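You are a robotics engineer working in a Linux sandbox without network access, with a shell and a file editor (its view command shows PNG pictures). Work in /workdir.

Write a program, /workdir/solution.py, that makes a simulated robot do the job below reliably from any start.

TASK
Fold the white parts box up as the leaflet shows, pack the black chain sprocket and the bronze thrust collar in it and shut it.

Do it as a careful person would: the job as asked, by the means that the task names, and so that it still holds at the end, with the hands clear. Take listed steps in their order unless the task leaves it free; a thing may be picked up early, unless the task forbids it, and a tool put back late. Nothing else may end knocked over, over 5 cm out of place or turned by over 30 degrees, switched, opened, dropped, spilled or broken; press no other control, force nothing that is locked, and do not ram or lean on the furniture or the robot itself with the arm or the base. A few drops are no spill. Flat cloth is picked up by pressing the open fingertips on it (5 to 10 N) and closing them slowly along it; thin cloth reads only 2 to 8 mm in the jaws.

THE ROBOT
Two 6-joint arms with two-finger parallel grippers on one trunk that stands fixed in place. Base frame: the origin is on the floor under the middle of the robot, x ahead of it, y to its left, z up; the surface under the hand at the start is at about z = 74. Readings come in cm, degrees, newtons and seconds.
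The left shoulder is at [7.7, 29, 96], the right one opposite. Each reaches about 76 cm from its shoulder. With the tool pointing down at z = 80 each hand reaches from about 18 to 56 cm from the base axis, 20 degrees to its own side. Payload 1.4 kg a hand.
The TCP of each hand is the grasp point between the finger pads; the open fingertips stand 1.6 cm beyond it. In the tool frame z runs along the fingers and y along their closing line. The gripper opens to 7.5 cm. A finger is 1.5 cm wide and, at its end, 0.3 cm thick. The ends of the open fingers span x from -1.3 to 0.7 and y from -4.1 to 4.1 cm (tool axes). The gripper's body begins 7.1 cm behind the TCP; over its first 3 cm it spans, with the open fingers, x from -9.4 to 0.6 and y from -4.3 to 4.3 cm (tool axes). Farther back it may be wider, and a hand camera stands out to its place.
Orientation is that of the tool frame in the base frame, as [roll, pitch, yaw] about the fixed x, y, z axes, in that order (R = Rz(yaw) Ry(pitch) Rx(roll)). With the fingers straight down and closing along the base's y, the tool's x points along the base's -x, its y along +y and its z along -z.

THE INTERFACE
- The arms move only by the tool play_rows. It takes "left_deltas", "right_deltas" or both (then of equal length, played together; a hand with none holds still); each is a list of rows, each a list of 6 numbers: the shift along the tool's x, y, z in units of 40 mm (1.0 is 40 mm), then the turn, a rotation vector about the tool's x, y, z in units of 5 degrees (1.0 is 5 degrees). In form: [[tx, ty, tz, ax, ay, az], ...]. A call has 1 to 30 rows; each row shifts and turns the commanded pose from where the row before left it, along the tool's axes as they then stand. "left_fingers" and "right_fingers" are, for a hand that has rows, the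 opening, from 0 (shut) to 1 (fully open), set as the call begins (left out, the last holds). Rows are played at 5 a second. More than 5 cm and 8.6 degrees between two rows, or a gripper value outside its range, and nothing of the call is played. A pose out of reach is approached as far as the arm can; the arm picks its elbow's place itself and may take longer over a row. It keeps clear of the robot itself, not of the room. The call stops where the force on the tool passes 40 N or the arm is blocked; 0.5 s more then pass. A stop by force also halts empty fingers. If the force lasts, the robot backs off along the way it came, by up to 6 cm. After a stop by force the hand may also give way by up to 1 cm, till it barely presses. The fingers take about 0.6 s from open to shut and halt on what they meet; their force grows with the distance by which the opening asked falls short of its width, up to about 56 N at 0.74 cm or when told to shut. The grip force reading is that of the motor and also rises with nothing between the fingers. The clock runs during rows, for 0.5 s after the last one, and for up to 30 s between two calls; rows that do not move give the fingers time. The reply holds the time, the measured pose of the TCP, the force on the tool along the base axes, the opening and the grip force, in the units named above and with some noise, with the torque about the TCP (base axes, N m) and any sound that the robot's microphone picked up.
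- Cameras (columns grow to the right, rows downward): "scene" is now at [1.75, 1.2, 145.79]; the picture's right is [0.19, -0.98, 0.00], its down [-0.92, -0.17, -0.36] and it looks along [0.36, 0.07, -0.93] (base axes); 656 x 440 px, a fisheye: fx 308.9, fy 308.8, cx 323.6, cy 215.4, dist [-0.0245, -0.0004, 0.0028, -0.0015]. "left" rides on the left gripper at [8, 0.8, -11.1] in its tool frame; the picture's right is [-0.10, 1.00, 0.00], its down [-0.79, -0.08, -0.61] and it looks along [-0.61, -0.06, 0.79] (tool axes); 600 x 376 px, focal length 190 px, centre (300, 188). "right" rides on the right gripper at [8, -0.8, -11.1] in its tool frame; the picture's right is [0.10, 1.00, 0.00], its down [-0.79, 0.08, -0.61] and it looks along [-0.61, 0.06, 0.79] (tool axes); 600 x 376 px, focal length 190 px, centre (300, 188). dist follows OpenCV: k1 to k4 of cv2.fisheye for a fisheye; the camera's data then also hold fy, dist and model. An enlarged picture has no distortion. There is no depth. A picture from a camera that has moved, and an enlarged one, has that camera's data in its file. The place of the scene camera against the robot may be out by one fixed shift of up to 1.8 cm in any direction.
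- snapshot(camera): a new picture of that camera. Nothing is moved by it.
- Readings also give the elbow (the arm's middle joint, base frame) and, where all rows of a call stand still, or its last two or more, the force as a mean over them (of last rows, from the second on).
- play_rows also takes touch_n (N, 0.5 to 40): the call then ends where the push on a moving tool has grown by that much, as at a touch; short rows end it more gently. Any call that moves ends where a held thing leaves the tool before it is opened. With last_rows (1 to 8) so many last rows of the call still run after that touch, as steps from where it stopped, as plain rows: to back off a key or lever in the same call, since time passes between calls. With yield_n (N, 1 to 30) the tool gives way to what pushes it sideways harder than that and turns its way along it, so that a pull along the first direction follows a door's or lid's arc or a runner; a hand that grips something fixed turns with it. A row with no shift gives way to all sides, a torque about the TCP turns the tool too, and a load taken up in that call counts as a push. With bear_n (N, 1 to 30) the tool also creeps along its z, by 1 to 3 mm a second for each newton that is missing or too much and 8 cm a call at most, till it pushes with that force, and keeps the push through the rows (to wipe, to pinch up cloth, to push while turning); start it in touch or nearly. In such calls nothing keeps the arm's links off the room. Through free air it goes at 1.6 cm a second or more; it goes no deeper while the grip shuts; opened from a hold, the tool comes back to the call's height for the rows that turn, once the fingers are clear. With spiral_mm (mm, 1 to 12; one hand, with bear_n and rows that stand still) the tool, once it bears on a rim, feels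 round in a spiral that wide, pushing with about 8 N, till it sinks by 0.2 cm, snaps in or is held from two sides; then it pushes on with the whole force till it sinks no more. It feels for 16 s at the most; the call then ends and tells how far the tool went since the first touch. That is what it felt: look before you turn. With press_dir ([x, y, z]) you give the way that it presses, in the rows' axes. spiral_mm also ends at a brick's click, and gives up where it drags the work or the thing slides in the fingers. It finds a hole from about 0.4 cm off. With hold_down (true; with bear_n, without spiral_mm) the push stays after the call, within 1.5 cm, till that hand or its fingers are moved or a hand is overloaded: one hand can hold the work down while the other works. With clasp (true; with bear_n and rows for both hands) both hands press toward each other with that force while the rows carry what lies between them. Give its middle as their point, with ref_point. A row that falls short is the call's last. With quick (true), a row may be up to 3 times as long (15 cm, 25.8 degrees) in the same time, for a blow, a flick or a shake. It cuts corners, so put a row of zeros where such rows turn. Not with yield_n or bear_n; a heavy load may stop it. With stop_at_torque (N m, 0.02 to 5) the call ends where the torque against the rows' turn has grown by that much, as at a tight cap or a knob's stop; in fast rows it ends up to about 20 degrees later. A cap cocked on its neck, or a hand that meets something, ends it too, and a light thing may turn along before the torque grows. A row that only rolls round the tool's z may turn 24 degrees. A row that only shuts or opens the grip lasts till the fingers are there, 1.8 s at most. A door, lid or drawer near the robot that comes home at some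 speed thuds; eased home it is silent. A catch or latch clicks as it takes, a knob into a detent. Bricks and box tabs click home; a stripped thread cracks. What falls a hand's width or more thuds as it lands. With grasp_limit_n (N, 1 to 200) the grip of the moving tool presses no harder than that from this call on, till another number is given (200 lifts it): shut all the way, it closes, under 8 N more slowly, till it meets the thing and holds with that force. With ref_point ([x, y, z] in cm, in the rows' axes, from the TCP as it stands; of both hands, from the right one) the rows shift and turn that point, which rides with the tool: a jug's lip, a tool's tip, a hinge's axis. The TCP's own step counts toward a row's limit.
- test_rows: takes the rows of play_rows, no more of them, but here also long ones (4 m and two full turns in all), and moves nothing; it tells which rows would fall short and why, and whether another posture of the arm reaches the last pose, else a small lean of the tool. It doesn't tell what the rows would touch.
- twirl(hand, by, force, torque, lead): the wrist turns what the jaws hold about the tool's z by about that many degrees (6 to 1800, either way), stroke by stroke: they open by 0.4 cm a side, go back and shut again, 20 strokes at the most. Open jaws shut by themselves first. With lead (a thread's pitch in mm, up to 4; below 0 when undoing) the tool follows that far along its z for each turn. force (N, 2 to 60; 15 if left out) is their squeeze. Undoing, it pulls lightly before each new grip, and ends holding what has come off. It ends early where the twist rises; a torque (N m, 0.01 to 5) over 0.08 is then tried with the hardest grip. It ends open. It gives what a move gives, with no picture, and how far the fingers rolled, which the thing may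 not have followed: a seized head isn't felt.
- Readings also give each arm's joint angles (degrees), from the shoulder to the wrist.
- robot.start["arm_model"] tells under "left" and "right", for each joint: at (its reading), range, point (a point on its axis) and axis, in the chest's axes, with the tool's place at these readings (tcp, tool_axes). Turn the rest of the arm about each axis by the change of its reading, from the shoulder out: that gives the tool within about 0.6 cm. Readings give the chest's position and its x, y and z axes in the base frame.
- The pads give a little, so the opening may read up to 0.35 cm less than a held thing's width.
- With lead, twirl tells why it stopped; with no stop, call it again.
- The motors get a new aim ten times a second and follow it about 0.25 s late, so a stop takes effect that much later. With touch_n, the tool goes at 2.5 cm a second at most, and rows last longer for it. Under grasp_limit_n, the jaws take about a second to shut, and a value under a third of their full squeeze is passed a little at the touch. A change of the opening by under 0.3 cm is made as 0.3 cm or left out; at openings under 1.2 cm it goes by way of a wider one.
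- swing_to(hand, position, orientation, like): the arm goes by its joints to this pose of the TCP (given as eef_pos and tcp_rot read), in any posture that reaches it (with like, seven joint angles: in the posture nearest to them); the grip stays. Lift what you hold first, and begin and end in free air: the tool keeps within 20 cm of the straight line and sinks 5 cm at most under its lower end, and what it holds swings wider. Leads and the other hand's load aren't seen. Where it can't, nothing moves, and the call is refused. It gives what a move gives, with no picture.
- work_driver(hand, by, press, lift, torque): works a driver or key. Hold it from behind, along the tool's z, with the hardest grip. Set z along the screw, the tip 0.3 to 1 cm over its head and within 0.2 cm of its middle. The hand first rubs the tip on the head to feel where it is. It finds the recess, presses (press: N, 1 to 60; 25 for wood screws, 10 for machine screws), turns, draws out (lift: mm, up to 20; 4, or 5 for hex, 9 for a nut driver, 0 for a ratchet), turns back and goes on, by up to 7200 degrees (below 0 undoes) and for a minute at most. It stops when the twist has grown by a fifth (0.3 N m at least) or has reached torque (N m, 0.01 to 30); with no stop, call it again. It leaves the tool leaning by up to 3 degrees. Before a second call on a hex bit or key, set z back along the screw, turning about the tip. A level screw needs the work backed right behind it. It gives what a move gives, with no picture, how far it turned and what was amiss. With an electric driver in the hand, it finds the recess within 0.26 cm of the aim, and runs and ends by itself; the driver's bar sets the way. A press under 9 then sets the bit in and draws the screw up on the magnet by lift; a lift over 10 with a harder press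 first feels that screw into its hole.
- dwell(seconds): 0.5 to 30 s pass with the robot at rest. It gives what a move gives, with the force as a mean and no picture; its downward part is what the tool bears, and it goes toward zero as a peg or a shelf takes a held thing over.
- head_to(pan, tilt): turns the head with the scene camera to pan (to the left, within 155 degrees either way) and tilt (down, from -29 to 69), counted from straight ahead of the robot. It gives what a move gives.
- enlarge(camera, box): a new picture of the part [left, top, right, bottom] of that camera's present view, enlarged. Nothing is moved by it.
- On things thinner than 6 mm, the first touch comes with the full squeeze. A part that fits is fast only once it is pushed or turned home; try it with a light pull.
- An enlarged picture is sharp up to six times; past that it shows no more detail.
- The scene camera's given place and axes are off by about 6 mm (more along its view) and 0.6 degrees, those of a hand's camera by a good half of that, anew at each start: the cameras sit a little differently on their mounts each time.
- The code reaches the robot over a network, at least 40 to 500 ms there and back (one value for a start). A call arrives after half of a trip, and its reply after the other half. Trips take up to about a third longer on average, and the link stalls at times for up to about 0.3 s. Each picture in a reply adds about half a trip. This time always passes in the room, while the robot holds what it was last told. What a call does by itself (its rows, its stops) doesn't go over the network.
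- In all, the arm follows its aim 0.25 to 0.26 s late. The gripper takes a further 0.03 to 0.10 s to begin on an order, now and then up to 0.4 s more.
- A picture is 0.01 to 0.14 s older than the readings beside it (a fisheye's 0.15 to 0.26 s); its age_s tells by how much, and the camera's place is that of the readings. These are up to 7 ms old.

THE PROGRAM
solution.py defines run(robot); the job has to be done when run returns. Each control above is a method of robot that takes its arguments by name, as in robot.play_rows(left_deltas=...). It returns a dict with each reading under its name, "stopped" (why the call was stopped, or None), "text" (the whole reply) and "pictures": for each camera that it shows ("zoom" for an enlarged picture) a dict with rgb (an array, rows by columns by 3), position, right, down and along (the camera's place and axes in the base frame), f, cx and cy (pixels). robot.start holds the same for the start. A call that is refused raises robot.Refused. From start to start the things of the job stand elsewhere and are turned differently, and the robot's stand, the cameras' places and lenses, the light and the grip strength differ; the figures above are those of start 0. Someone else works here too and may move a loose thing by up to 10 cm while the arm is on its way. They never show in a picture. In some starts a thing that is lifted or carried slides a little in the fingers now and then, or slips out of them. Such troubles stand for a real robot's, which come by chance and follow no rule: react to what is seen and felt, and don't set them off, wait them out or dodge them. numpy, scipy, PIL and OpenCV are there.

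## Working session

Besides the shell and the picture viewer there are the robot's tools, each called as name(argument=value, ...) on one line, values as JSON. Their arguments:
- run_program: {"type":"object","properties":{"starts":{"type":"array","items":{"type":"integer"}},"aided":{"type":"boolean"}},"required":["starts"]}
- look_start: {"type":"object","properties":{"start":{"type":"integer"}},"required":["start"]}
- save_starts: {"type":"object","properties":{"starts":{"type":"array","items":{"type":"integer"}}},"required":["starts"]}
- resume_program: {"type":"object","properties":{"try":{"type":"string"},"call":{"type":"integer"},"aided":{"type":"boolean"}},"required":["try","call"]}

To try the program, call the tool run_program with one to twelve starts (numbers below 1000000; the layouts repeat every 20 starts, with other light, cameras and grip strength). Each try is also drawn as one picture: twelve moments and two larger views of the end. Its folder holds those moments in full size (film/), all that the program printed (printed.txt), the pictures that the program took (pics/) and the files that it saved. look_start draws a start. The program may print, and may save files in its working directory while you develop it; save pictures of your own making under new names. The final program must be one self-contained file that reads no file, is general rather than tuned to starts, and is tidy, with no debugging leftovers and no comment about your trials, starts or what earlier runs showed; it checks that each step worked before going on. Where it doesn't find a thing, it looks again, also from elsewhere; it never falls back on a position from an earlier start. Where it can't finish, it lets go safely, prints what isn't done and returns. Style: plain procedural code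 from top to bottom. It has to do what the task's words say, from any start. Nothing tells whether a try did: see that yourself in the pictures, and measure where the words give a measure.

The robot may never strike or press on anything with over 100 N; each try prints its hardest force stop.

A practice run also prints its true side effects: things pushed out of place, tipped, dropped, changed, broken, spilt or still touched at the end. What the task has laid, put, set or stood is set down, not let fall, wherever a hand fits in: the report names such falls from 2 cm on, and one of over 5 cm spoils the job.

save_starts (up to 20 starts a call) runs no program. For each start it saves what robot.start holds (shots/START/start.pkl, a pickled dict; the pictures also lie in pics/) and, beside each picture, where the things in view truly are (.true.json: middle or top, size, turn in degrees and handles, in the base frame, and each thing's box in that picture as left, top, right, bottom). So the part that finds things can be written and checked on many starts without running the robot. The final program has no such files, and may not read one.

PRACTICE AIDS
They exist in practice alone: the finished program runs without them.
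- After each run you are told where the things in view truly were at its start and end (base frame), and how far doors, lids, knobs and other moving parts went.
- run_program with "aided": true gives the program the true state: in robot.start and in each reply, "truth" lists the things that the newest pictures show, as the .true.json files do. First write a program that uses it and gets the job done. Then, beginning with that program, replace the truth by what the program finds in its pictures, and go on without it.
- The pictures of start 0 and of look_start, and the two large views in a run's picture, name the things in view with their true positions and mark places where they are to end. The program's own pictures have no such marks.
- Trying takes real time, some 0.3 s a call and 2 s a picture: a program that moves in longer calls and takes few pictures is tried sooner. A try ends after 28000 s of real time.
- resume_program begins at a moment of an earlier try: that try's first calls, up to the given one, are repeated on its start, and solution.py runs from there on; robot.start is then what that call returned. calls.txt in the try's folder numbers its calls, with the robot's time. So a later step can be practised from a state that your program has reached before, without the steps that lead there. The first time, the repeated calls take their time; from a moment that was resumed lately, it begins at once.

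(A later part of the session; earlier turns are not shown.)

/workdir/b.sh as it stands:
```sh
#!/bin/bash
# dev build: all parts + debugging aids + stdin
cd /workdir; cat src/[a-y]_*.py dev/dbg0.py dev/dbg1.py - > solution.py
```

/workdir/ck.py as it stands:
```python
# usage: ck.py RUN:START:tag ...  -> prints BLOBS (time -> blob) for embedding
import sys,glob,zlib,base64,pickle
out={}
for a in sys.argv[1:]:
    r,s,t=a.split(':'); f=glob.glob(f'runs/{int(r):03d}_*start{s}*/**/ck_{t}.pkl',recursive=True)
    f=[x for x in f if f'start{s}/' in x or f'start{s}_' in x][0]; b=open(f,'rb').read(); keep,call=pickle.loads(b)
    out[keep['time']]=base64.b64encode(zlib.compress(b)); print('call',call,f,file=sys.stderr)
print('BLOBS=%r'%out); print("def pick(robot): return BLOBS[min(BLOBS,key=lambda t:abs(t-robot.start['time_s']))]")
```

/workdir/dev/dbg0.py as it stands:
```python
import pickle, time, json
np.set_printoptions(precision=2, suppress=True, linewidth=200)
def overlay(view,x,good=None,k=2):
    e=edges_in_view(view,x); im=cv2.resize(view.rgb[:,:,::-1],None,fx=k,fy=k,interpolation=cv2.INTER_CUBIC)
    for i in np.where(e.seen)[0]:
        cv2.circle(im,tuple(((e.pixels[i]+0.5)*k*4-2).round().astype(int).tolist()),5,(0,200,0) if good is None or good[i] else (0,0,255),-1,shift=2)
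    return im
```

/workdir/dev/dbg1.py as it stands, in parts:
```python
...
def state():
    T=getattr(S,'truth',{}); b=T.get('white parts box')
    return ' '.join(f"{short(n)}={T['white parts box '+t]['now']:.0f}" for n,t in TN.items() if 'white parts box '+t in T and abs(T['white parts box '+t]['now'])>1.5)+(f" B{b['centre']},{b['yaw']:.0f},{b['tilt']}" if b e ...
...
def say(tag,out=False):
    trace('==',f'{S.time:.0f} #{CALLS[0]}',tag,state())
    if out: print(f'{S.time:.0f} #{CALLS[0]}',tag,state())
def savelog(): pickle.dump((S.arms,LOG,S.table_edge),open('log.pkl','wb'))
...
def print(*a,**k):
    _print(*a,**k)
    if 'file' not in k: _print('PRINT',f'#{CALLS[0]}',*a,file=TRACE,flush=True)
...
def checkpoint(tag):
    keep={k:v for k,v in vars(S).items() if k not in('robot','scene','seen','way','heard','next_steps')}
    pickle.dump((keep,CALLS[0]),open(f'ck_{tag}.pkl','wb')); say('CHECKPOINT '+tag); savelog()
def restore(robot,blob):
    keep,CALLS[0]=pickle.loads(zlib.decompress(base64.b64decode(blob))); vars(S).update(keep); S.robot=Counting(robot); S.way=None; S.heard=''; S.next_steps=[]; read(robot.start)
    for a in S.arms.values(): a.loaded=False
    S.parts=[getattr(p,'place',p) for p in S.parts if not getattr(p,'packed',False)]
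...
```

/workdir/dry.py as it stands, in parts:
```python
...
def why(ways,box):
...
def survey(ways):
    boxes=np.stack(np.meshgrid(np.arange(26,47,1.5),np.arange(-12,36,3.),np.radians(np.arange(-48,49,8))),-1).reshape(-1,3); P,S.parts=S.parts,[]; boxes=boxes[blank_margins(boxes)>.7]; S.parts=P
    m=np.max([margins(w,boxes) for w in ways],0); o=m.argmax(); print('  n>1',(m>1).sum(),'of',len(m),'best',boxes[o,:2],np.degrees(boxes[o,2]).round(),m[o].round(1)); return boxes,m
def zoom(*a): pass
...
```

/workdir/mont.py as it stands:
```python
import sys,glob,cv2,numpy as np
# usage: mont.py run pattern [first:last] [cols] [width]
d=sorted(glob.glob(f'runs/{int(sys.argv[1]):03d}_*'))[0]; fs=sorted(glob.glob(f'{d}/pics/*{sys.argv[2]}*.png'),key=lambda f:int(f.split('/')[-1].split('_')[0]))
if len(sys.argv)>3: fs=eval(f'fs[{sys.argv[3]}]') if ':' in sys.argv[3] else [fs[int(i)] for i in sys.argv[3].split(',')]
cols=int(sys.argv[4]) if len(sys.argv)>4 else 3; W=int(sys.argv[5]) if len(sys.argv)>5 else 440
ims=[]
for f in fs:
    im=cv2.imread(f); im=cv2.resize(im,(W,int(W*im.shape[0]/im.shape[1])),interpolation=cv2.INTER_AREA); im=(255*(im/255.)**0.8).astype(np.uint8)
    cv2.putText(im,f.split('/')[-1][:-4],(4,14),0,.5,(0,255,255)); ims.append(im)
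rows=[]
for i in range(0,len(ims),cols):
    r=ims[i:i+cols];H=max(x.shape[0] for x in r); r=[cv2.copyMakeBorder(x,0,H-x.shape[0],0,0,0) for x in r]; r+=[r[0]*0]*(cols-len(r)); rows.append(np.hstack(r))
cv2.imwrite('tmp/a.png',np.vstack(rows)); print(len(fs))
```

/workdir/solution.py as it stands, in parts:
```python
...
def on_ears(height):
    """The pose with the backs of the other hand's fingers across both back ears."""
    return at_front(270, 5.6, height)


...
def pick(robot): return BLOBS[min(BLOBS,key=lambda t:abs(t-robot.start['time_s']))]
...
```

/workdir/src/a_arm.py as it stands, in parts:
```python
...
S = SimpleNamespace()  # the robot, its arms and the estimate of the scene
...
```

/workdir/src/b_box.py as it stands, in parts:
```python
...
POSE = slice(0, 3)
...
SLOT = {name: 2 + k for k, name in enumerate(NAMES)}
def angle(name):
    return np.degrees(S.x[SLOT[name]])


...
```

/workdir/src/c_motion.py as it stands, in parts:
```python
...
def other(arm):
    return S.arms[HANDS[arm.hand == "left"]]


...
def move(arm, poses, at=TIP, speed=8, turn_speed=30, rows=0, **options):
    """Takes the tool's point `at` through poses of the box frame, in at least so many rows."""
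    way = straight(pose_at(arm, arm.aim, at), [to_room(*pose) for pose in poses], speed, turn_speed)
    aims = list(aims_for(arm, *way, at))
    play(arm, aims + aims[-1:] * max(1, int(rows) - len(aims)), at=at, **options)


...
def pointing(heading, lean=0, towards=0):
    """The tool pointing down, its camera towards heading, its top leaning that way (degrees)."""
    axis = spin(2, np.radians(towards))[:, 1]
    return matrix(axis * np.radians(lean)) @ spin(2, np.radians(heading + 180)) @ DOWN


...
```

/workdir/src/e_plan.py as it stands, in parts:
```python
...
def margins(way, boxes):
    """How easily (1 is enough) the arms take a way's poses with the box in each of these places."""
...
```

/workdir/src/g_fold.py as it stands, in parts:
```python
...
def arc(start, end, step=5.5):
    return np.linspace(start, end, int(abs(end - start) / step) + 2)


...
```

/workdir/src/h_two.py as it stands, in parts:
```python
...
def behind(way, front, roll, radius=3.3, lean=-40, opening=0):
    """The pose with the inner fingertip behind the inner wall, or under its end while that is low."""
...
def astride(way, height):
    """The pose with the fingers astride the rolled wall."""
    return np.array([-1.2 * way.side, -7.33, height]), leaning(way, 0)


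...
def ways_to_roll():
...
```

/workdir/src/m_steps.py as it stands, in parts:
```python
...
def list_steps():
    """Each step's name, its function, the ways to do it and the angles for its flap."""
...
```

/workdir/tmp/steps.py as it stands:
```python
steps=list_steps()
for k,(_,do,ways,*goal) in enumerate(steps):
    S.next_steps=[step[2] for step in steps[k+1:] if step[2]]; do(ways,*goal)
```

```bash
cd /workdir && for s in 14 0 3 8; do echo start $s; grep -m9 "prise:\|pin:" runs/049_start$s/trace.txt | cut -c1-150; done; for s in 0 1 3 8 14 18; do echo start $s; grep "roll_front" runs/049_start$s/trace.txt | cut -c1-170 | sed -n 4,16p | awk '{$2="";print}' | sed 's/d \[.*op/op/; s/B\[.*//'; done
```

```text
start 14
#76 pin:2 l [  0. -16.   1.] d [-0.2 -0.3  0. ] F [-1.  1.  3.] op 7.50 g 0   B[38.9, 31.3, 74.2],-40,0
#77 pin:3 l [  0. -16.  -0.] d [-0.3 -0.3  0.3] F [-0.  2. 30.] op 7.44 g 0   B[38.9, 31.3, 74.2],-40,0
#78 prise:7 l [  0.  -15.7  -0. ] d [-0.2 -0.9  0.2] F [-4. -3. 30.] op 6.63 g 7   B[38.9, 31.2, 74.2],-40,0
#79 prise:10 l [  0.  -15.8   0.5] d [-0.1 -0.5  0.1] F [-1. -6. 24.] op 5.88 g 11  top=3 inner=3 B[38.9, 31.2, 74.2],-40,0
#80 prise:12 l [  0.  -14.8   2.3] d [-0.1 -0.4 -0.1] F [-3. -6. 20.] op 5.49 g 6  top=12 inner=37 B[38.9, 31.2, 74.2],-40,0
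#81 prise:13 l [  0.  -14.8   2.3] d [-0.1 -0.5 -0.1] F [-1. -4. 15.] op 5.33 g 8  top=7 inner=41 B[38.9, 31.3, 74.1],-40,0
#82 prise:14 l [  0.  -15.6   2.5] d [-0.2 -0.8  0.2] F [3. 1. 4.] op 7.46 g 0  inner=19 B[38.9, 31.3, 74.2],-40,0
#83 prise:15 l [  0.  -16.2   5.3] d [ 0.  -0.3 -0.2] F [ 3.  3. -2.] op 7.50 g 0  inner=19 B[39.1, 31.5, 74.2],-40,0
#88 pin:2 l [10.  0.  1.] d [0.  0.1 0.3] F [-0. -0.  2.] op 7.50 g 0  inner=19 B[39.1, 31.5, 74.2],-40,0
start 0
#75 pin:2 l [  0. -16.   1.] d [ 0.  -0.1  0.1] F [ 0. -0.  2.] op 7.49 g 0   B[37.6, 23.8, 74.2],7,0
#76 pin:3 l [  0. -16.  -0.] d [ 0.1 -0.2  0.3] F [ 0.  3. 28.] op 7.45 g 0   B[37.6, 23.8, 74.2],7,0
#77 prise:7 l [  0.  -15.7  -0. ] d [ 0.2 -0.9  0.2] F [-2. -3. 19.] op 5.90 g 6   B[37.7, 23.5, 74.2],7,0
#78 prise:10 l [  0.  -16.2   0.5] d [-0.  -0.5  0.1] F [ 2. -5. 22.] op 5.72 g 7  top=2 inner=4 B[37.7, 23.5, 74.2],7,0
#79 prise:12 l [  0.  -15.2   2. ] d [ 0.  -0.4  0.1] F [-1. -2. 23.] op 5.08 g 6  top=2 inner=44 B[37.7, 23.7, 74.2],7,0
#80 prise:13 l [  0.  -15.2   2. ] d [ 0.3 -0.5  0.2] F [ 0. -2. 17.] op 4.86 g 11  inner=45 B[37.7, 23.8, 74.2],7,0
#81 prise:14 l [  0.  -16.3   2.5] d [ 0.2 -0.5  0.4] F [ 0. -1.  1.] op 7.42 g 0  inner=22 B[37.7, 23.9, 74.1],7,0
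#82 prise:15 l [  0.  -16.9   5.3] d [-0.2 -0.1 -0.2] F [-4.  2. -0.] op 7.45 g 0  inner=22 B[37.6, 24.1, 74.2],7,0
#88 pin:2 l [10.  0.  1.] d [0.1 0.1 0. ] F [ 1. -1.  2.] op 7.45 g 0  inner=22 B[37.6, 24.1, 74.2],7,0
start 3
#90 pin:2 l [ -0. -16.   1.] d [ 0.1 -0.3  0.5] F [ 1. -0.  2.] op 7.51 g 0   B[38.9, 14.1, 74.2],10,0
#91 pin:3 l [ -0. -16.  -0.] d [-0.2 -0.2  0. ] F [-2.  5. 25.] op 7.48 g 0   B[38.9, 14.1, 74.2],10,0
#92 prise:7 l [ -0.  -15.7  -0. ] d [-0.  -0.9 -0.1] F [-0. -4. 19.] op 5.94 g 8   B[38.9, 13.9, 74.2],10,0
#93 prise:10 l [ -0.  -16.2   0.5] d [-0.3 -0.3 -0.3] F [ 2. -6. 20.] op 5.67 g 10  top=4 inner=4 B[38.9, 14.0, 74.2],10,0
#94 prise:12 l [ -0.  -15.2   2. ] d [-0.6 -0.4 -0.2] F [ 1. -7. 14.] op 5.35 g 9  top=9 inner=38 B[38.9, 14.0, 74.1],10,0
#95 prise:13 l [ -0.  -15.2   2. ] d [-0.2 -0.4  0.1] F [ 1. -5.  9.] op 4.89 g 8  top=6 inner=39 B[38.8, 14.5, 74.2],10,0
#96 prise:14 l [ -0.  -16.3   2.5] d [ 0.1 -0.1  0.3] F [-4.  2.  4.] op 7.48 g 0  inner=18 B[38.8, 14.8, 74.2],10,0
#97 prise:15 l [ -0.  -16.9   5.3] d [ 0.2 -0.4  0.6] F [-4.  5.  1.] op 7.51 g 0  inner=18 B[38.8, 14.9, 74.2],10,0
#103 pin:2 l [9.9 0.  1. ] d [0.5 0.1 0.3] F [ 1. -1.  3.] op 7.51 g 0  inner=18 B[38.8, 14.9, 74.2],10,0
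start 8
#106 pin:2 r [ -0. -16.   1.] d [ 0.2 -0.1  0.5] F [-0.  1.  2.] op 7.50 g 0   B[37.8, 5.3, 74.2],25,0
#107 pin:3 r [ -0. -16.  -0.] d [-0.1 -0.1 -0. ] F [-1.  2. 25.] op 7.46 g 0   B[37.8, 5.3, 74.2],25,0
#108 prise:7 r [ -0.  -15.7  -0. ] d [-0.1 -0.9 -0.2] F [-0. -1. 25.] op 5.86 g 6   B[37.9, 5.1, 74.2],25,0
#109 prise:10 r [ -0.  -16.2   0.5] d [-0.1 -0.5 -0.4] F [-5. -4. 20.] op 5.63 g 11  inner=4 B[37.9, 5.0, 74.2],25,0
#110 prise:12 r [ -0.  -15.3   2. ] d [ 0.1 -0.3 -0.1] F [-5. -5. 19.] op 5.42 g 6  top=10 inner=37 B[37.9, 5.0, 74.2],25,0
#111 prise:13 r [ -0.  -15.3   2. ] d [ 0.1 -0.4  0. ] F [-6. -5. 13.] op 5.33 g 7  top=7 inner=41 B[37.9, 5.0, 74.2],25,0
#112 prise:14 r [ -0.  -16.4   2.5] d [ 0.1 -0.3  0.1] F [6. 3. 4.] op 7.48 g 0  inner=19 B[37.9, 5.0, 74.2],25,0
#113 prise:15 r [ -0.  -17.    5.3] d [-0.2 -0.5 -0.4] F [ 3.  0. -1.] op 7.50 g 0  inner=19 B[37.9, 5.0, 74.2],25,0
#128 pin:2 l [9.9 0.  1. ] d [ 0.1 -0.1  0.4] F [ 0. -2.  2.] op 7.50 g 0  inner=19 B[37.9, 5.1, 74.2],25,0
start 0
#295  r [ 1.2 -18.1 0.2] op 0.00 g 38 inner=22 s-=75 e--=85 e-+=85 s+=80 e+-=86 e++=82 
#296  r [ 1.2 -9. 9. ] op=8 inner=36 s-=75 e--=85 e-+=85 s+=80 e+-=86 e++=82 
#297  r [ 1.2 -10. 8.2] op=6 inner=33 s-=75 e--=85 e-+=85 s+=80 e+-=86 e++=82 
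#298  r [ 1.2 -10.9 7.4] op=6 inner=32 s-=75 e--=85 e-+=85 s+=80 e+-=86 e++=82 
#299  l [-7.6 2.8 3.6] op=6 inner=32 s-=91 e--=89 e-+=85 s+=80 e+-=86 e++=82 
#300  r [ 1.2 -7.4 7. ] op=7 inner=33 s-=91 e--=90 e-+=85 s+=80 e+-=91 e++=82 
#301  r [ 1.2 -6.4 5.7] op=16 inner=52 s-=91 e--=90 e-+=85 s+=80 e+-=92 e++=82 
#302  r [ 1.2 -6.3 4.3] op=31 inner=61 s-=91 e--=91 e-+=85 s+=80 e+-=94 e++=82 
#303  r [ 1.2 -6.4 3.4] op=25 inner=78 s-=91 e--=94 e-+=85 s+=80 e+-=93 e++=82 
#304  r [ 1.2 -6.4 3. ] op=22 inner=93 s-=91 e--=90 e-+=85 s+=82 e+-=92 e++=82 
#305  r [ 1.2 -6.1 3. ] op=22 inner=104 s-=91 e--=90 e-+=85 s+=82 e+-=89 e++=82 
#306  r [ 1.2 -6.3 2.5] op=26 inner=110 s-=91 e--=90 e-+=85 s+=84 e+-=90 e++=82 
#307  r [ 1.2 -6.8 1.9] op=37 inner=116 s-=91 e--=90 e-+=85 s+=86 e+-=90 e++=82 
start 1
#343  r [ 1.2 -18.3 0.2] op 0.00 g 39 inner=19 s-=75 e--=86 e-+=85 s+=80 e+-=85 e++=86 
#344  r [ 1.2 -9.2 9.1] op=8 inner=30 s-=75 e--=86 e-+=85 s+=80 e+-=85 e++=86 
#345  r [ 1.2 -10.1 8.3] op=7 inner=29 s-=75 e--=86 e-+=85 s+=80 e+-=85 e++=86 
#346  r [ 1.2 -11.1 7.5] op=7 inner=29 s-=75 e--=86 e-+=85 s+=80 e+-=85 e++=86 
#347  l [-7.6 2.8 3.6] op=7 inner=29 s-=92 e--=89 e-+=85 s+=80 e+-=85 e++=86 
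#348  r [ 1.2 -7.4 7. ] op=7 inner=29 s-=92 e--=90 e-+=85 s+=80 e+-=90 e++=86 
#349  r [ 1.2 -6.4 5.7] op=15 inner=42 s-=92 e--=90 e-+=85 s+=80 e+-=92 e++=86 
#350  r [ 1.2 -6.3 4.3] op=21 inner=70 s-=92 e--=90 e-+=85 s+=80 e+-=92 e++=86 
#351  r [ 1.2 -6.4 3.4] op=19 inner=85 s-=92 e--=90 e-+=85 s+=80 e+-=92 e++=86 
#352  r [ 1.2 -6.4 3. ] op=16 inner=96 s-=92 e--=90 e-+=85 s+=81 e+-=91 e++=86 
#353  r [ 1.2 -6.1 3. ] op=16 inner=107 s-=92 e--=90 e-+=85 s+=82 e+-=90 e++=86 
#354  r [ 1.2 -6.3 2.4] op=21 inner=112 s-=92 e--=90 e-+=85 s+=83 e+-=90 e++=86 
#355  r [ 1.2 -6.8 1.9] op=28 inner=115 s-=92 e--=90 e-+=85 s+=84 e+-=90 e++=86 
start 3
#320  r [ 1.2 -18.5 0.2] op 0.00 g 41 inner=18 s-=79 e--=86 e-+=86 s+=75 e+-=86 e++=86 
#321  r [ 1.2 -9.3 9.1] op=8 inner=29 s-=79 e--=86 e-+=86 s+=75 e+-=86 e++=86 
#322  r [ 1.2 -10.3 8.3] op=6 inner=28 s-=79 e--=86 e-+=86 s+=75 e+-=86 e++=86 
#323  r [ 1.2 -11.2 7.5] op=6 inner=27 s-=79 e--=86 e-+=86 s+=75 e+-=86 e++=86 
#324  l [-7.6 2.8 3.6] op=6 inner=27 s-=90 e--=89 e-+=86 s+=75 e+-=86 e++=86 
#325  r [ 1.2 -7.4 7. ] op=8 inner=30 s-=90 e--=90 e-+=86 s+=75 e+-=92 e++=86 
#326  r [ 1.2 -6.4 5.7] op=11 inner=46 s-=90 e--=90 e-+=86 s+=75 e+-=92 e++=86 
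#327  r [ 1.2 -6.3 4.3] op=9 inner=65 s-=91 e--=98 e-+=86 s+=76 e+-=93 e++=86 
#328  r [ 1.2 -6.4 3.4] op=8 inner=83 s-=91 e--=96 e-+=86 s+=78 e+-=92 e++=86 
#329  r [ 1.2 -6.4 3. ] op=9 inner=89 s-=91 e--=98 e-+=86 s+=79 e+-=92 e++=86 
#330  r [ 1.2 -6.1 3. ] op=7 inner=98 s-=91 e--=91 e-+=86 s+=80 e+-=90 e++=86 
#331  r [ 1.2 -6.3 2.5] op=8 inner=106 s-=91 e--=90 e-+=86 s+=81 e+-=90 e++=86 
#332  r [ 1.2 -6.8 1.9] op=12 inner=110 s-=91 e--=90 e-+=86 s+=82 e+-=90 e++=86 
start 8
#306  r [ 1.2 -18.3 0.2] op 0.00 g 42 inner=19 s-=75 e--=86 e-+=86 s+=75 e+-=86 e++=86 
#307  r [ 1.2 -9.2 9.1] op=7 inner=30 s-=75 e--=86 e-+=86 s+=75 e+-=86 e++=86 
#308  r [ 1.2 -10.1 8.3] op=6 inner=28 s-=75 e--=86 e-+=86 s+=75 e+-=86 e++=86 
#309  r [ 1.2 -11.1 7.5] op=6 inner=28 s-=75 e--=86 e-+=86 s+=75 e+-=86 e++=86 
#310  l [-7.6 2.8 3.6] op=6 inner=28 s-=91 e--=89 e-+=86 s+=75 e+-=86 e++=86 
#311  r [ 1.2 -7.4 7. ] op=6 inner=28 s-=91 e--=90 e-+=86 s+=75 e+-=91 e++=86 
#312  r [ 1.2 -6.4 5.7] op=10 inner=40 s-=91 e--=90 e-+=86 s+=75 e+-=92 e++=86 
#313  r [ 1.2 -6.3 4.3] op=10 inner=56 s-=91 e--=90 e-+=86 s+=76 e+-=92 e++=86 
#314  r [ 1.2 -6.4 3.4] op=7 inner=79 s-=91 e--=90 e-+=86 s+=77 e+-=91 e++=86 
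#315  r [ 1.2 -6.5 3. ] op=9 inner=88 s-=91 e--=90 e-+=86 s+=79 e+-=91 e++=86 
#316  r [ 1.2 -6.1 3. ] op=9 inner=95 s-=91 e--=90 e-+=86 s+=80 e+-=91 e++=86 
#317  r [ 1.2 -6.3 2.5] op=8 inner=106 s-=91 e--=90 e-+=86 s+=81 e+-=90 e++=86 
#318  r [ 1.2 -6.8 1.9] op=12 inner=111 s-=91 e--=90 e-+=86 s+=82 e+-=90 e++=86 
start 14
#252  r [ 1.2 -18.3 0.2] op 0.00 g 40 inner=18 s-=75 e--=85 e-+=86 s+=76 e+-=86 e++=86 
#253  r [ 1.2 -9.2 9.1] op=8 inner=32 s-=75 e--=85 e-+=86 s+=76 e+-=86 e++=86 
#254  r [ 1.2 -10.1 8.3] op=7 inner=30 s-=75 e--=85 e-+=86 s+=76 e+-=86 e++=86 
#255  r [ 1.2 -11.1 7.5] op=6 inner=29 s-=75 e--=85 e-+=86 s+=76 e+-=86 e++=86 
#256  l [-7.6 2.8 3.6] op=6 inner=29 s-=91 e--=89 e-+=86 s+=76 e+-=86 e++=86 
#257  r [ 1.2 -7.4 7. ] op=8 inner=31 s-=91 e--=90 e-+=86 s+=76 e+-=91 e++=86 
#258  r [ 1.2 -6.4 5.7] op=14 inner=50 s-=91 e--=90 e-+=86 s+=76 e+-=92 e++=86 
#259  r [ 1.2 -6.3 4.3] op=10 inner=74 s-=91 e--=92 e-+=86 s+=77 e+-=92 e++=86 
#260  r [ 1.2 -6.4 3.4] op=10 inner=82 s-=91 e--=99 e-+=86 s+=78 e+-=92 e++=86 
#261  r [ 1.2 -6.5 3. ] op=10 inner=89 s-=91 e--=100 e-+=86 s+=79 e+-=92 e++=86 
#262  r [ 1.2 -6.1 3. ] op=10 inner=95 s-=91 e--=96 e-+=86 s+=80 e+-=91 e++=86 
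#263  r [ 1.2 -6.3 2.5] op=10 inner=105 s-=91 e--=92 e-+=86 s+=81 e+-=91 e++=86 
#264  r [ 1.2 -6.8 1.9] op=12 inner=110 s-=91 e--=90 e-+=86 s+=82 e+-=90 e++=86 
start 18
#259  l [ -1.2 -18.4 0.2] op 0.00 g 36 inner=19 s-=76 e--=81 e-+=86 s+=75 e+-=85 e++=86 
#260  l [-1.2 -9.3 9.1] op=9 inner=32 s-=76 e--=82 e-+=86 s+=75 e+-=85 e++=86 
#261  l [ -1.2 -10.2 8.3] op=7 inner=28 s-=75 e--=82 e-+=86 s+=75 e+-=85 e++=86 
#262  l [ -1.2 -11.2 7.5] op=7 inner=28 s-=74 e--=83 e-+=86 s+=75 e+-=85 e++=86 
#263  r [7.6 2.8 3.6] op=6 inner=28 s-=74 e--=82 e-+=86 s+=90 e+-=88 e++=86 
#264  l [-1.2 -7.4 7. ] op=10 inner=33 s-=74 e--=93 e-+=86 s+=90 e+-=90 e++=86 
#265  l [-1.2 -6.4 5.7] op=16 inner=48 s-=75 e--=96 e-+=86 s+=90 e+-=90 e++=86 
#266  l [-1.2 -6.3 4.3] op=14 inner=62 s-=76 e--=98 e-+=86 s+=90 e+-=110 e++=86 
#267  l [-1.2 -6.4 3.4] op=14 inner=70 s-=77 e--=99 e-+=86 s+=90 e+-=113 e++=86 
#268  l [-1.2 -6.4 3. ] op=12 inner=77 s-=78 e--=98 e-+=86 s+=90 e+-=112 e++=86 
#269  l [-1.2 -6.1 3. ] op=12 inner=80 s-=78 e--=98 e-+=86 s+=91 e+-=112 e++=86 
#270  l [-1.2 -6.3 2.4] op=2 inner=96 s-=80 e--=96 e-+=86 s+=91 e+-=114 e++=86 
#271  l [-1.2 -6.8 1.9] op=2 inner=103 s-=81 e--=95 e-+=86 s+=91 e+-=110 e++=86 
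```

```bash
cd /workdir && cat tmp/dr.py; sed -n 1,60p dry.py
```

```text
for n in (-1,1):
    S.x[SLOT['side',n]]=np.radians(78)
    for t in (-1,1): S.x[SLOT['ear',n,t]]=np.radians(85)
S.x[SLOT['inner']]=np.radians(19)
W=ways_to_roll(); b,m=survey(W)
for yaw in range(-48,49,16): k=abs(np.degrees(b[:,2])-yaw)<1; print(yaw,(m[k]>1).sum(),(m[k]>2).sum(),k.sum(), b[k][m[k]>1][:,:2].min(0) if (m[k]>1).any() else '',b[k][m[k]>1][:,:2].max(0) if (m[k]>1).any() else '')
# offline dry run: usage dry.py START [steps-expression]; ideal robot, no vision
import sys,json,pickle,glob,time,traceback
src=''.join(open(f).read() for f in sorted(glob.glob('src/[a-y]_*.py'))); exec(compile(src,'SRC','exec'))
np.set_printoptions(precision=1,suppress=True,linewidth=200)
n=int(sys.argv[1]); st=pickle.load(open(f'shots/{n}/start.pkl','rb')); T={}
for c in ['scene','left','right']:
    for t in json.load(open(f'shots/{n}/pics/000_{c}.true.json'))['things']: T[t['name']]=t
LAY=[(39,14.9,6),(43.1,10.2,0),(40.1,18.2,12),(38.8,12.5,9),(31.2,20.8,-15),(38.7,28.8,0),(39.1,4.6,0),(43.4,20.4,14),(30,4,19),(32.4,17.6,30),(40.4,20.8,7),(28.4,18.3,-17),(40.9,16.2,-27),(39.6,19.6,-4),(32.9,12.2,-37),(31.9,14.1,25),(41.6,17.3,23),(30.7,15.1,-17),(28.8,29.9,-160),(33.8,5.4,-4)]
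S.arms={h:make_arm(st,h) for h in HANDS}; read(dict(st,stopped=None)); x,y,a=LAY[n]; start_estimate(x,y,np.radians(a)); S.safe_height=8; S.next_steps=[]
try: R=json.load(open('tmp/room.json'))[str(n)]
except Exception: R=dict(edge=min(25,x-8),foot=[{0:65,8:48,6:51}.get(n,57),25],yaw=-90,parts=[T[k]['centre'][:2] for k in ('black chain sprocket','bronze thrust collar') if k in T])
S.table_edge=R['edge']; S.table_end=R['end']; S.leaflet=SimpleNamespace(foot=np.array([*R['foot'],TABLE]),axes=spin(2,np.radians(R['yaw']+90))@spin(1,np.radians(15))@spin(2,-np.pi/2),half_width=22)
S.parts=[np.array(p) for p in R['parts']]
CLOCK=[0,0]; LAST=[None]
def panel_gap(c,r):
    turns,shifts=panel_frames(S.x)[:2]; out={}
    for k,nm in enumerate(NAMES):
        if abs(turns[k][2,2])>.99 and shifts[k][2]<TABLE+.5 and turns[k][2,2]>0: continue
        p=(c-shifts[k])@turns[k]; o=np.array(PANELS[nm][3]); s=np.roll(o,-1,0)-o; w=s[:,::-1]*[1,-1]/norm(s)[:,None]
        b=np.maximum((p[...,:2]@w.T-(o*w).sum(1)).max(-1),0); out[nm]=(np.hypot(b,p[...,2])-r-.15).min()
    return out
def play(arm,aims,opening=None,force=None,at=TIP,**o):
    if opening is not None: arm.opening=max(opening,.2)
    S.heard='click'
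    if opening==0 and o.get('grasp_limit_n')==12: arm.opening=6.7
    Q=np.array(aims); Qt=Q+sag(arm,Q); c,r=balls(arm,Qt,arm.opening); c2,r2=balls(other(arm),other(arm).aim,other(arm).opening)
    w=[(norm(c[:,:,None]-c2)-r[:,None]-r2).min(),(room_gap(c)-r).min(),slack(arm,Q).min(),(c[:,2:,2]-r[2:]).min()-TABLE]
    f=sys._getframe(1)
    while f.f_code.co_name in('move','glide','<listcomp>','pin','touch_down','travel','rise','park'): f=f.f_back
    mine=f.f_locals.get('way',f.f_locals.get('work')); nm=getattr(mine,'name',None)
    skip=[k for k in NAMES if nm in lineage(k) or k in lineage(nm)[:3]*(nm in('inner','lid','flap','back'))] if nm and mine.arm is arm else []
    hit={k:round(float(g),1) for k,g in panel_gap(c,r).items() if g<0 and k not in skip and f.f_code.co_name not in('drag','carry')}
    hit={k:g for k,g in hit.items() if not (f.f_code.co_name=='roll_front' and k[0]=='ear' and k[2]<0)}
    if w[0]<4.5 or w[1]<.7 or w[2]<1 or w[3]<0 or hit: print('  TIGHT',f.f_code.co_name,f.f_lineno-f.f_code.co_firstlineno,arm.hand[0],'arms/room/joint/table',np.round(w,1),hit)
    arm.aim=arm.sent=arm.q=Q[-1]; CLOCK[0]+=0.2*len(Q)+0.8*(1+(len(Q)-1)//30); CLOCK[1]+=1; return True
def look(arm): CLOCK[0]+=.6; S.doubt={}
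S.doubt={}; S.way=None
def picture(c): return None
def find_discs(v,xs,ys): return [np.array([xs.mean(),ys.mean()])]
def see(*a,**k): return True
def parts_inside(arm): return [np.array([-2.9,0,0])]*(2-len(S.parts))
def fit_fingertips(v): pass
def convey(arm,poses,**o): arm.opening=2.8; move(arm,poses,**o)
def wrap(name):
    f=globals()[name]
    def g(*a,**k):
        t=time.time(); r=f(*a,**k)
        if name in('drag','carry'): print(' ',name,a[0].arm.hand[0],'to',S.x[:2],np.degrees(S.x[2]).round())
        elif name=='station': LAST[0]=r; CLOCK[0]+=time.time()-t
        else: print(f'{CLOCK[0]:.0f}s {CLOCK[1]}',name,getattr(a[0][0],'name','') if a else '',LAST[0] and LAST[0].arm.hand[0],f'cpu {time.time()-t:.1f}')
        return r
    globals()[name]=g
for k in 'drag carry station fold_flap fold_ear roll_front pack shut_lid'.split():
    if k in globals(): wrap(k)
_prise=prise
def prise(work,most):
    a=angle(work.name); _prise(work,most)
    S.x[SLOT[work.name]]=np.radians(18 if work.name=='inner' else 24 if a<5 else 62 if most<120 else 72)
def why(ways,box):
    box=np.array([[box[0],box[1],np.radians(box[2])]]); turn,shift=spin(2,box[0,2]),np.r_[box[0,:2],TABLE]
```

```bash
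cd /workdir && python3 mont.py 52 zoom : 2 600 && ls runs/052_start14/film
```

```text
2
00_525s.png
01_525s.png
02_530s.png
03_530s.png
04_530s.png
05_530s.png
06_559s.png
07_559s.png
08_559s.png
09_559s.png
10_570s.png
11_570s.png
```

View /workdir/tmp/a.png

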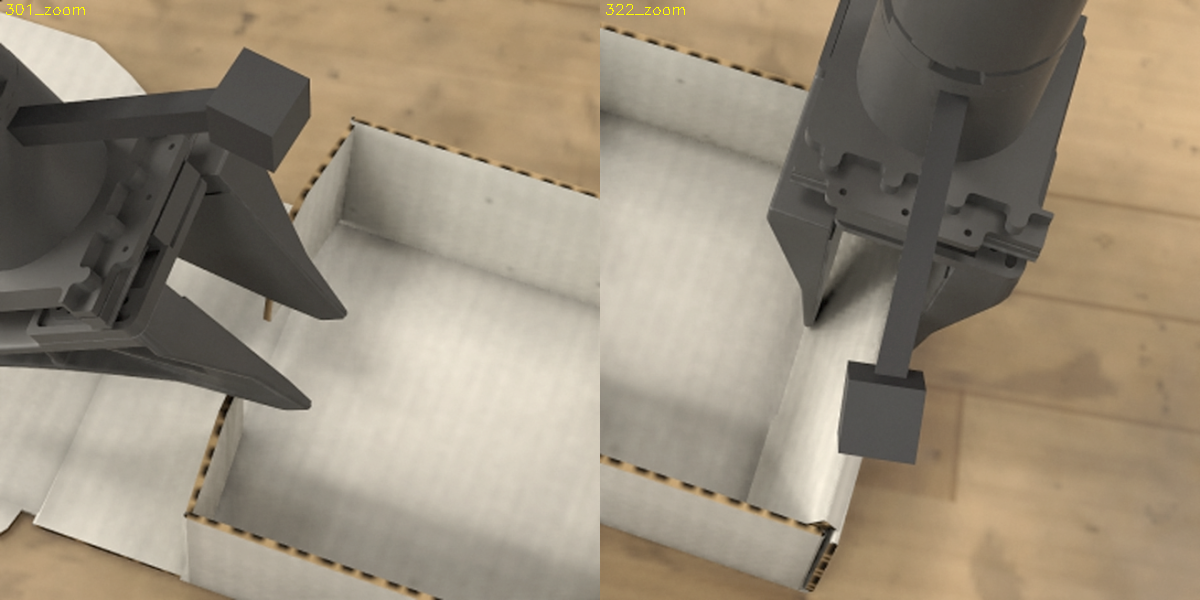

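View /workdir/runs/052_start14/film/06_559s.png

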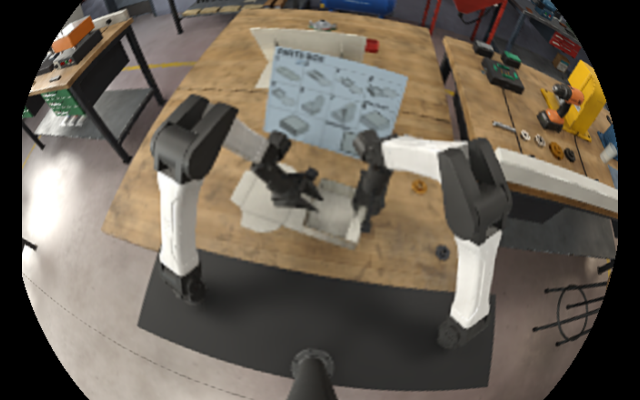

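```bash
cd /workdir && sed -n 60,100p dry.py
```

```text
    box=np.array([[box[0],box[1],np.radians(box[2])]]); turn,shift=spin(2,box[0,2]),np.r_[box[0,:2],TABLE]
    for way in sorted(ways,key=lambda w:-margins(w,box)[0])[:4]:
        out=[]; B=[]
        for arm,poses,op in way.poses:
            p,R=map(np.array,zip(*poses)); q=aims_for(arm,p@turn.T+shift,turn@R); sl=slack(arm,q); k=sl.argmin(); room=np.degrees(np.minimum(q[k]-arm.limits[:,0],arm.limits[:,1]-q[k]))
            c,r=balls(arm,q,op); B.append(c); out.append(f'{arm.hand[0]} slack {sl.min():.0f}@{k} J{room.argmin()+1 if room.min()<=sl.min()+.01 else "str"} room {(room_gap(c)-r).min():.1f}')
        if len(B)==2: g=(norm(B[0][:,:,None]-B[1][:,None])-r[:,None]-r).min((1,2)); out.append(f'gap {g}')
        print('   ',*out)
def survey(ways):
    boxes=np.stack(np.meshgrid(np.arange(26,47,1.5),np.arange(-12,36,3.),np.radians(np.arange(-48,49,8))),-1).reshape(-1,3); P,S.parts=S.parts,[]; boxes=boxes[blank_margins(boxes)>.7]; S.parts=P
    m=np.max([margins(w,boxes) for w in ways],0); o=m.argmax(); print('  n>1',(m>1).sum(),'of',len(m),'best',boxes[o,:2],np.degrees(boxes[o,2]).round(),m[o].round(1)); return boxes,m
def zoom(*a): pass
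checkpoint=zoom
for arm in S.arms.values(): arm.aim=arm.sent=arm.q=parked(arm,0); arm.adrift=False; arm.force=np.zeros(3)
for arm in S.arms.values(): calibrate(arm)
put_aside(); print('parts',[np.round(p).tolist() for p in R['parts']],[p.round().tolist() for p in S.parts],round(CLOCK[0]))
exec(sys.argv[2] if len(sys.argv)>2 else open('tmp/steps.py').read())
```

```bash
cd /workdir && export OMP_NUM_THREADS=1 && cat > tmp/dr2.py <<'E'
for n in (-1,1):
    S.x[SLOT['side',n]]=np.radians(78)
    for t in (-1,1): S.x[SLOT['ear',n,t]]=np.radians(85)
S.x[SLOT['inner']]=np.radians(19)
def show(W):
    for w in W:
        print(w.arm.hand,w.side,end=' '); b,m=survey([w])
        for yaw in range(-48,49,16):
            k=abs(np.degrees(b[:,2])-yaw)<1
            if (m[k]>1).any(): print('    ',yaw,(m[k]>1).sum(),(m[k]>2).sum(),k.sum(), b[k][m[k]>1][:,:2].min(0),b[k][m[k]>1][:,:2].max(0))
W=ways_to_roll(); show(W)
for tilt in (28,):
    W=ways_to_roll()
    for w in W:
        w.poses[0][1].append((np.array([5.8*w.side,-7.33,1.6]),pointing(w.heading,tilt,w.heading+180))); w.poses[1][1].append(on_ears(5.4))
        w.poses[0][1].append((np.array([5.8*w.side,-7.33,1.6]),pointing(w.heading,0,w.heading+180))); w.poses[1][1].append(on_ears(5.4))
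    print('tilt',tilt); show(W)
    why(W,(36.1,0.5,-10))
E
python3 dry.py 14 "$(cat tmp/dr2.py)" 2>&1 | tail -50
```

```text
parts [[24.0, -15.0], [48.0, -5.0]] [[30.0, -32.0], [50.0, -26.0]] 83
left -1   n>1 0 of 1508 best [45.5 30. ] 16.0 -5.9
left 1   n>1 0 of 1508 best [41. 30.] 24.0 -5.7
right -1   n>1 198 of 1508 best [38.  0.] -16.0 3.8
     -16 44 28 176 [35. -9.] [44. 18.]
     0 55 37 224 [27.5  0. ] [44. 21.]
     16 2 2 159 [32. 12.] [33.5 12. ]
right 1   n>1 15 of 1508 best [41. 15.] -24.0 2.8
     -16 6 0 176 [36.5 15. ] [41. 21.]
tilt 28
left -1   n>1 0 of 1508 best [45.5 30. ] 16.0 -5.9
left 1   n>1 0 of 1508 best [35. 27.] 24.0 -6.0
right -1   n>1 148 of 1508 best [38.  3.] -8.0 3.4
     -16 38 22 176 [35. -9.] [44. 15.]
     0 40 9 224 [27.5  0. ] [41. 18.]
right 1   n>1 13 of 1508 best [41. 15.] -24.0 2.7
     -16 4 0 176 [36.5 15. ] [39.5 18. ]
    r slack 25@7 J4 room 2.6 l slack 21@0 J6 room 12.5 gap [18.3 22.6 17.1 11.3  9.7  9.   8.2  7.9  7.9]
    l slack -27@2 J4 room -2.1 r slack -29@0 J4 room 6.3 gap [-3.2 -5.1 -4.1 -4.3 -3.4  0.7 -1.  -4.8 -0.1]
    l slack -30@2 J4 room -0.3 r slack -29@0 J4 room 6.3 gap [-0.4 -5.6 -2.9 -3.3  0.3 -0.5 -0.8 -4.1  0.9]
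    r slack -43@1 J6 room 3.7 l slack 21@0 J6 room 12.5 gap [18.3 22.6 17.1 11.3  9.7  8.5  8.3  7.8  8.4]
```

```bash
cd /workdir && cat > tmp/run_r4.py <<'E'
PATH=((45,3.3,-40,5,0),(70,3.3,-40,5.6,1.5),(95,3.3,-35,6,3),(115,3.4,-28,5.8,4),(130,3.5,-20,5.2,5),(140,3.6,-14,4.6,5),(150,3.8,-8,3.8,5),(150,3.8,-8,2.7,6),(165,4.0,-2,1.9,6))
def tilted(way,h,tilt,u=5.8): return np.array([u*way.side,-7.33,h]),pointing(way.heading,tilt,way.heading+180)
def roll_front(ways):
    way = ways[np.argmax([margins(w,S.x[None,POSE])[0] for w in ways])]
    arm, holder = way.arm, other(way.arm)
    front, roll = angle("front"), angle("top") + angle("inner")
    point, R = behind(way, front, roll)
    move(arm, [(point + [0, -4, 5], R)], opening=0, rows=6)
    move(arm, [(point + [0, -2.5, 0.3], R), (point, R)], speed=6)
    states = [(x, roll + (x - front) / 5) for x in arc(front, 70, 12)]
    move(arm, [behind(way, *state) for state in states], speed=5)
    for opening in (2.5, 5):
        move(arm, [behind(way, *states[-1], opening=opening)], opening=opening)
    S.heard=''
    for *state,press in PATH:
        move(arm, [behind(way, 90, *state)], opening=state[3], speed=3, force=[0, 0, -press], grasp_limit_n=15, rows=3)
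        if holder.adrift: holder.adrift=False; move(holder,[on_ears(5.4)],force=[0,0,-12],rows=2)
    move(arm, [astride(way, 1.6)], opening=1.5, rows=3, force=[0, 0, 0])
    move(arm, [tilted(way, 1.6, 5)], speed=3)
    move(arm, [tilted(way, 1.4, 10)], opening=0, rows=6, grasp_limit_n=40); checkpoint('pinched')
    move(arm, [tilted(way, 1.4, 10)], opening=0, rows=4, grasp_limit_n=12)
    for tilt in (15,20,24,28,32,36,40):
        move(arm, [tilted(way, 1.2, tilt)], turn_speed=8, rows=4)
        if tilt in (24,36): zoom((0,-7,5),70)
        if 'click' in S.heard: break
    move(arm, [tilted(way, 1.4, 10)])
    move(arm, [tilted(way, 1.4, 10)], opening=3, rows=3)
    move(arm, [tilted(way, 8.5, 0)])
    move(holder, [on_ears(5.6)], force=[0,0,0], rows=2)
    move(holder, [on_ears(9.5)])
def run(robot):
    def body():
        restore(robot,pick(robot)); steps=list_steps(); S.next_steps=[s[2] for s in steps[8:] if s[2]]
        roll_front(ways_to_roll())
    try: body()
    except Failed as e: print('FAILED',e)
    say('end',True); savelog()
E
(python3 ck.py 50:14:held; cat tmp/run_r4.py) | ./b.sh
```

```text
call 250 runs/050_start14/ck_held.pkl
```

resume_program(try="050_start14", call=250, aided=true)

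```text
start 14: the program crashed; ended at 526 s after 0 calls; force stops 0; side effects: order box right back ear is still touched; order box left back ear is still touched; picture: runs/053_start14/film.png
truly, at the start (base frame, cm): white parts box middle [32.9, 12.2, 74.1], turned -37.0 degrees; black chain sprocket middle [24.3, -14.6, 74.8], turned -173.0 degrees; white parts box inside top [33.0, 12.3, 74.3], turned -37.0 degrees; bronze thrust collar middle [48.2, -5.2, 74.8], turned 149.0 degrees; white parts box back wall middle [39.1, 20.5, 74.1], turned to -0.0 degrees (shut 90.0, open 0.0); white parts box left back ear middle [30.8, 26.7, 74.1], turned to 0.0 degrees (shut 90.0, open 0.0); white parts box lid middle [45.1, 28.4, 74.1], turned to 0.0 degrees (shut 90.0, open 0.0); white parts box right back ear middle [47.3, 14.1, 74.1], turned to 0.0 degrees (shut 90.0, open 0.0); white parts box left side middle [24.5, 18.5, 74.1], turned to -0.0 degrees (shut 90.0, open 0.0); white parts box left lid wing middle [37.9, 34.3, 74.1], turned to 0.0 degrees (shut 90.0, open 0.0); white parts box right front ear middle [34.9, -2.3, 74.1], turned to -0.0 degrees (shut 90.0, open 0.0); white parts box right side middle [41.2, 5.9, 74.1], turned to -0.0 degrees (shut 90.0, open 0.0); white parts box right lid wing middle [52.7, 23.0, 74.1], turned to 0.0 degrees (shut 90.0, open 0.0); white parts box inner wall middle [22.8, -1.0, 74.1], turned to -0.0 degrees (shut 90.0, open 0.0); white parts box wall top middle [24.7, 1.4, 74.1], turned to -0.0 degrees (shut 90.0, open 0.0); white parts box front wall middle [26.6, 3.9, 74.1], turned to -0.0 degrees (shut 90.0, open 0.0)
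truly, at the end (base frame, cm): white parts box middle [36.1, 0.5, 74.1], turned -10.0 degrees; black chain sprocket middle [30.2, -32.1, 74.8], turned 137.0 degrees; white parts box inside top [36.1, 0.7, 74.3], turned -10.0 degrees; bronze thrust collar middle [51.1, -24.2, 74.8], turned 122.0 degrees; white parts box left back ear middle [32.7, 8.7, 76.9], turned to 86.0 degrees (shut 90.0, open 0.0); white parts box right back ear middle [42.3, 7.2, 77.2], turned to 84.0 degrees (shut 90.0, open 0.0); white parts box back wall middle [37.9, 10.8, 74.1], turned to 0.0 degrees (shut 90.0, open 0.0); white parts box left side middle [28.5, 1.8, 76.9], turned to 89.4 degrees (shut 90.0, open 0.0); white parts box inner wall middle [33.3, -15.7, 75.1], turned to 18.9 degrees (shut 90.0, open 0.0); white parts box right side middle [43.9, -0.9, 76.9], turned to 84.6 degrees (shut 90.0, open 0.0); white parts box wall top middle [33.8, -12.8, 74.2], turned to 0.3 degrees (shut 90.0, open 0.0); white parts box left front ear middle [30.1, -6.1, 76.9], turned to 85.4 degrees (shut 90.0, open 0.0); white parts box front wall middle [34.3, -9.8, 74.2], turned to 0.0 degrees (shut 90.0, open 0.0); white parts box right front ear middle [39.7, -7.8, 77.2], turned to 85.9 degrees (shut 90.0, open 0.0); white parts box lid middle [39.6, 20.5, 74.1], turned to -0.0 degrees (shut 90.0, open 0.0); white parts box left lid wing middle [30.5, 22.5, 74.2], turned to 0.1 degrees (shut 90.0, open 0.0)
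truly, parts that move: white parts box back wall turns from 90 (shut) to 0 (open) degrees: -0 at the start, -0 to -0 on the way, 0 at the end; white parts box left back ear turns from 90 (shut) to 0 (open) degrees: 0 at the start, 0 to 86 on the way, 86 at the end; white parts box lid turns from 90 (shut) to 0 (open) degrees: 0 at the start, 0 to 0 on the way, -0 at the end; white parts box right back ear turns from 90 (shut) to 0 (open) degrees: 0 at the start, 0 to 84 on the way, 84 at the end; white parts box left side turns from 90 (shut) to 0 (open) degrees: -0 at the start, -0 to 89.4 on the way, 89.4 at the end; white parts box left lid wing turns from 90 (shut) to 0 (open) degrees: 0 at the start, 0 to 0.1 on the way, 0.1 at the end; white parts box right front ear turns from 90 (shut) to 0 (open) degrees: -0 at the start, -0 to 85.9 on the way, 85.9 at the end; white parts box right side turns from 90 (shut) to 0 (open) degrees: -0 at the start, -0 to 84.6 on the way, 84.6 at the end
Traceback (most recent call last):
  File "solution.py", line 1812, in run
    try: body()
         ~~~~^^
  File "solution.py", line 1810, in body
    restore(robot,pick(robot)); steps=list_steps(); S.next_steps=[s[2] for s in steps[8:] if s[2]]
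                                      ~~~~~~~~~~^^
  File "solution.py", line 1610, in list_steps
    return steps + [("packing the parts", pack, ways_to_pack()), ("shutting the lid", shut_lid, ways_to_shut())]
                                                                                                ~~~~~~~~~~~~^^
  File "solution.py", line 1475, in ways_to_shut
    way.ready = tilted(way, [0, 20, 16], 0)
                ~~~~~~^^^^^^^^^^^^^^^^^^^^^
  File "solution.py", line 1779, in tilted
    def tilted(way,h,tilt,u=5.8): return np.array([u*way.side,-7.33,h]),pointing(way.heading,tilt,way.heading+180)
                                                     ^^^^^^^^
AttributeError: 'types.SimpleNamespace' object has no attribute 'side'
```

```bash
cd /workdir; cut -c1-200 runs/053_start14/trace.txt; python3 mont.py 53 zoom : 2 600
```

```text
  >> takenTraceback (most recent call last):
  File "/workdir/mont.py", line 13, in <module>
    cv2.imwrite('tmp/a.png',np.vstack(rows)); print(len(fs))
                            ~~~~~~~~~^^^^^^
    return _nx.concatenate(arrs, 0, dtype=dtype, casting=casting)
           ~~~~~~~~~~~~~~~^^^^^^^^^^^^^^^^^^^^^^^^^^^^^^^^^^^^^^^
ValueError: need at least one array to concatenate
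```

```bash
cd /workdir && sed -i 's/tilted/rocked/g' tmp/run_r4.py && (python3 ck.py 50:14:held; cat tmp/run_r4.py) | ./b.sh
```

```text
call 250 runs/050_start14/ck_held.pkl
```

resume_program(try="050_start14", call=250, aided=true)

```text
start 14: the program ran to its end; ended at 579 s after 34 calls; force stops 0; side effects: order box front is still touched; order box inner is still touched; picture: runs/054_start14/film.png
truly, at the start (base frame, cm): white parts box middle [32.9, 12.2, 74.1], turned -37.0 degrees; black chain sprocket middle [24.3, -14.6, 74.8], turned -173.0 degrees; white parts box inside top [33.0, 12.3, 74.3], turned -37.0 degrees; bronze thrust collar middle [48.2, -5.2, 74.8], turned 149.0 degrees; white parts box back wall middle [39.1, 20.5, 74.1], turned to -0.0 degrees (shut 90.0, open 0.0); white parts box left back ear middle [30.8, 26.7, 74.1], turned to 0.0 degrees (shut 90.0, open 0.0); white parts box lid middle [45.1, 28.4, 74.1], turned to 0.0 degrees (shut 90.0, open 0.0); white parts box right back ear middle [47.3, 14.1, 74.1], turned to 0.0 degrees (shut 90.0, open 0.0); white parts box left side middle [24.5, 18.5, 74.1], turned to -0.0 degrees (shut 90.0, open 0.0); white parts box left lid wing middle [37.9, 34.3, 74.1], turned to 0.0 degrees (shut 90.0, open 0.0); white parts box right front ear middle [34.9, -2.3, 74.1], turned to -0.0 degrees (shut 90.0, open 0.0); white parts box right side middle [41.2, 5.9, 74.1], turned to -0.0 degrees (shut 90.0, open 0.0); white parts box right lid wing middle [52.7, 23.0, 74.1], turned to 0.0 degrees (shut 90.0, open 0.0); white parts box inner wall middle [22.8, -1.0, 74.1], turned to -0.0 degrees (shut 90.0, open 0.0); white parts box wall top middle [24.7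, 1.4, 74.1], turned to -0.0 degrees (shut 90.0, open 0.0); white parts box front wall middle [26.6, 3.9, 74.1], turned to -0.0 degrees (shut 90.0, open 0.0)
truly, at the end (base frame, cm): white parts box middle [30.4, -0.5, 77.9], turned -13.0 degrees; black chain sprocket middle [30.2, -32.1, 74.8], turned 137.0 degrees; white parts box inside top [30.5, -0.3, 78.0], turned -13.0 degrees; bronze thrust collar middle [51.1, -24.2, 74.8], turned 122.0 degrees; white parts box inner wall middle [29.4, -5.1, 83.0], turned to 101.7 degrees (shut 90.0, open 0.0); white parts box front wall middle [28.9, -7.2, 82.5], turned to 88.3 degrees (shut 90.0, open 0.0); white parts box wall top middle [29.1, -6.3, 85.4], turned to 44.9 degrees (shut 90.0, open 0.0); white parts box right front ear middle [33.7, -7.9, 82.5], turned to 89.4 degrees (shut 90.0, open 0.0); white parts box left front ear middle [24.2, -5.6, 82.5], turned to 89.4 degrees (shut 90.0, open 0.0); white parts box right back ear middle [37.1, 6.4, 78.9], turned to 81.3 degrees (shut 90.0, open 0.0); white parts box right side middle [38.2, -1.6, 80.6], turned to 86.7 degrees (shut 90.0, open 0.0); white parts box back wall middle [32.7, 9.4, 75.7], turned to 6.5 degrees (shut 90.0, open 0.0); white parts box left side middle [23.0, 1.9, 80.6], turned to 86.7 degrees (shut 90.0, open 0.0); white parts box left back ear middle [27.5, 8.4, 78.9], turned to 85.6 degrees (shut 90.0, open 0.0); white parts box lid middle [34.9, 19.0, 74.9], turned to 3.8 degrees (shut 90.0, open 0.0); white parts box right lid wing middle [44.1, 17.2, 74.9], turned to 1.4 degrees (shut 90.0, open 0.0)
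truly, parts that move: white parts box back wall turns from 90 (shut) to 0 (open) degrees: -0 at the start, -0 to 16.5 on the way, 6.5 at the end; white parts box left back ear turns from 90 (shut) to 0 (open) degrees: 0 at the start, 0 to 90.6 on the way, 85.6 at the end; white parts box lid turns from 90 (shut) to 0 (open) degrees: 0 at the start, 0 to 5.9 on the way, 3.8 at the end; white parts box right back ear turns from 90 (shut) to 0 (open) degrees: 0 at the start, 0 to 90.6 on the way, 81.3 at the end; white parts box left side turns from 90 (shut) to 0 (open) degrees: -0 at the start, -0 to 90.1 on the way, 86.7 at the end; white parts box left lid wing turns from 90 (shut) to 0 (open) degrees: 0 at the start, 0 to 0.1 on the way, 0.1 at the end; white parts box right front ear turns from 90 (shut) to 0 (open) degrees: -0 at the start, -0 to 95 on the way, 89.4 at the end; white parts box right side turns from 90 (shut) to 0 (open) degrees: -0 at the start, -0 to 87.9 on the way, 86.7 at the end
578 #284 end front=88 top=45 inner=102 back=6 lid=4 s-=87 e--=89 e-+=86 s+=87 e+-=89 e++=81 B[30.4, -0.5, 77.9],-13,14
```

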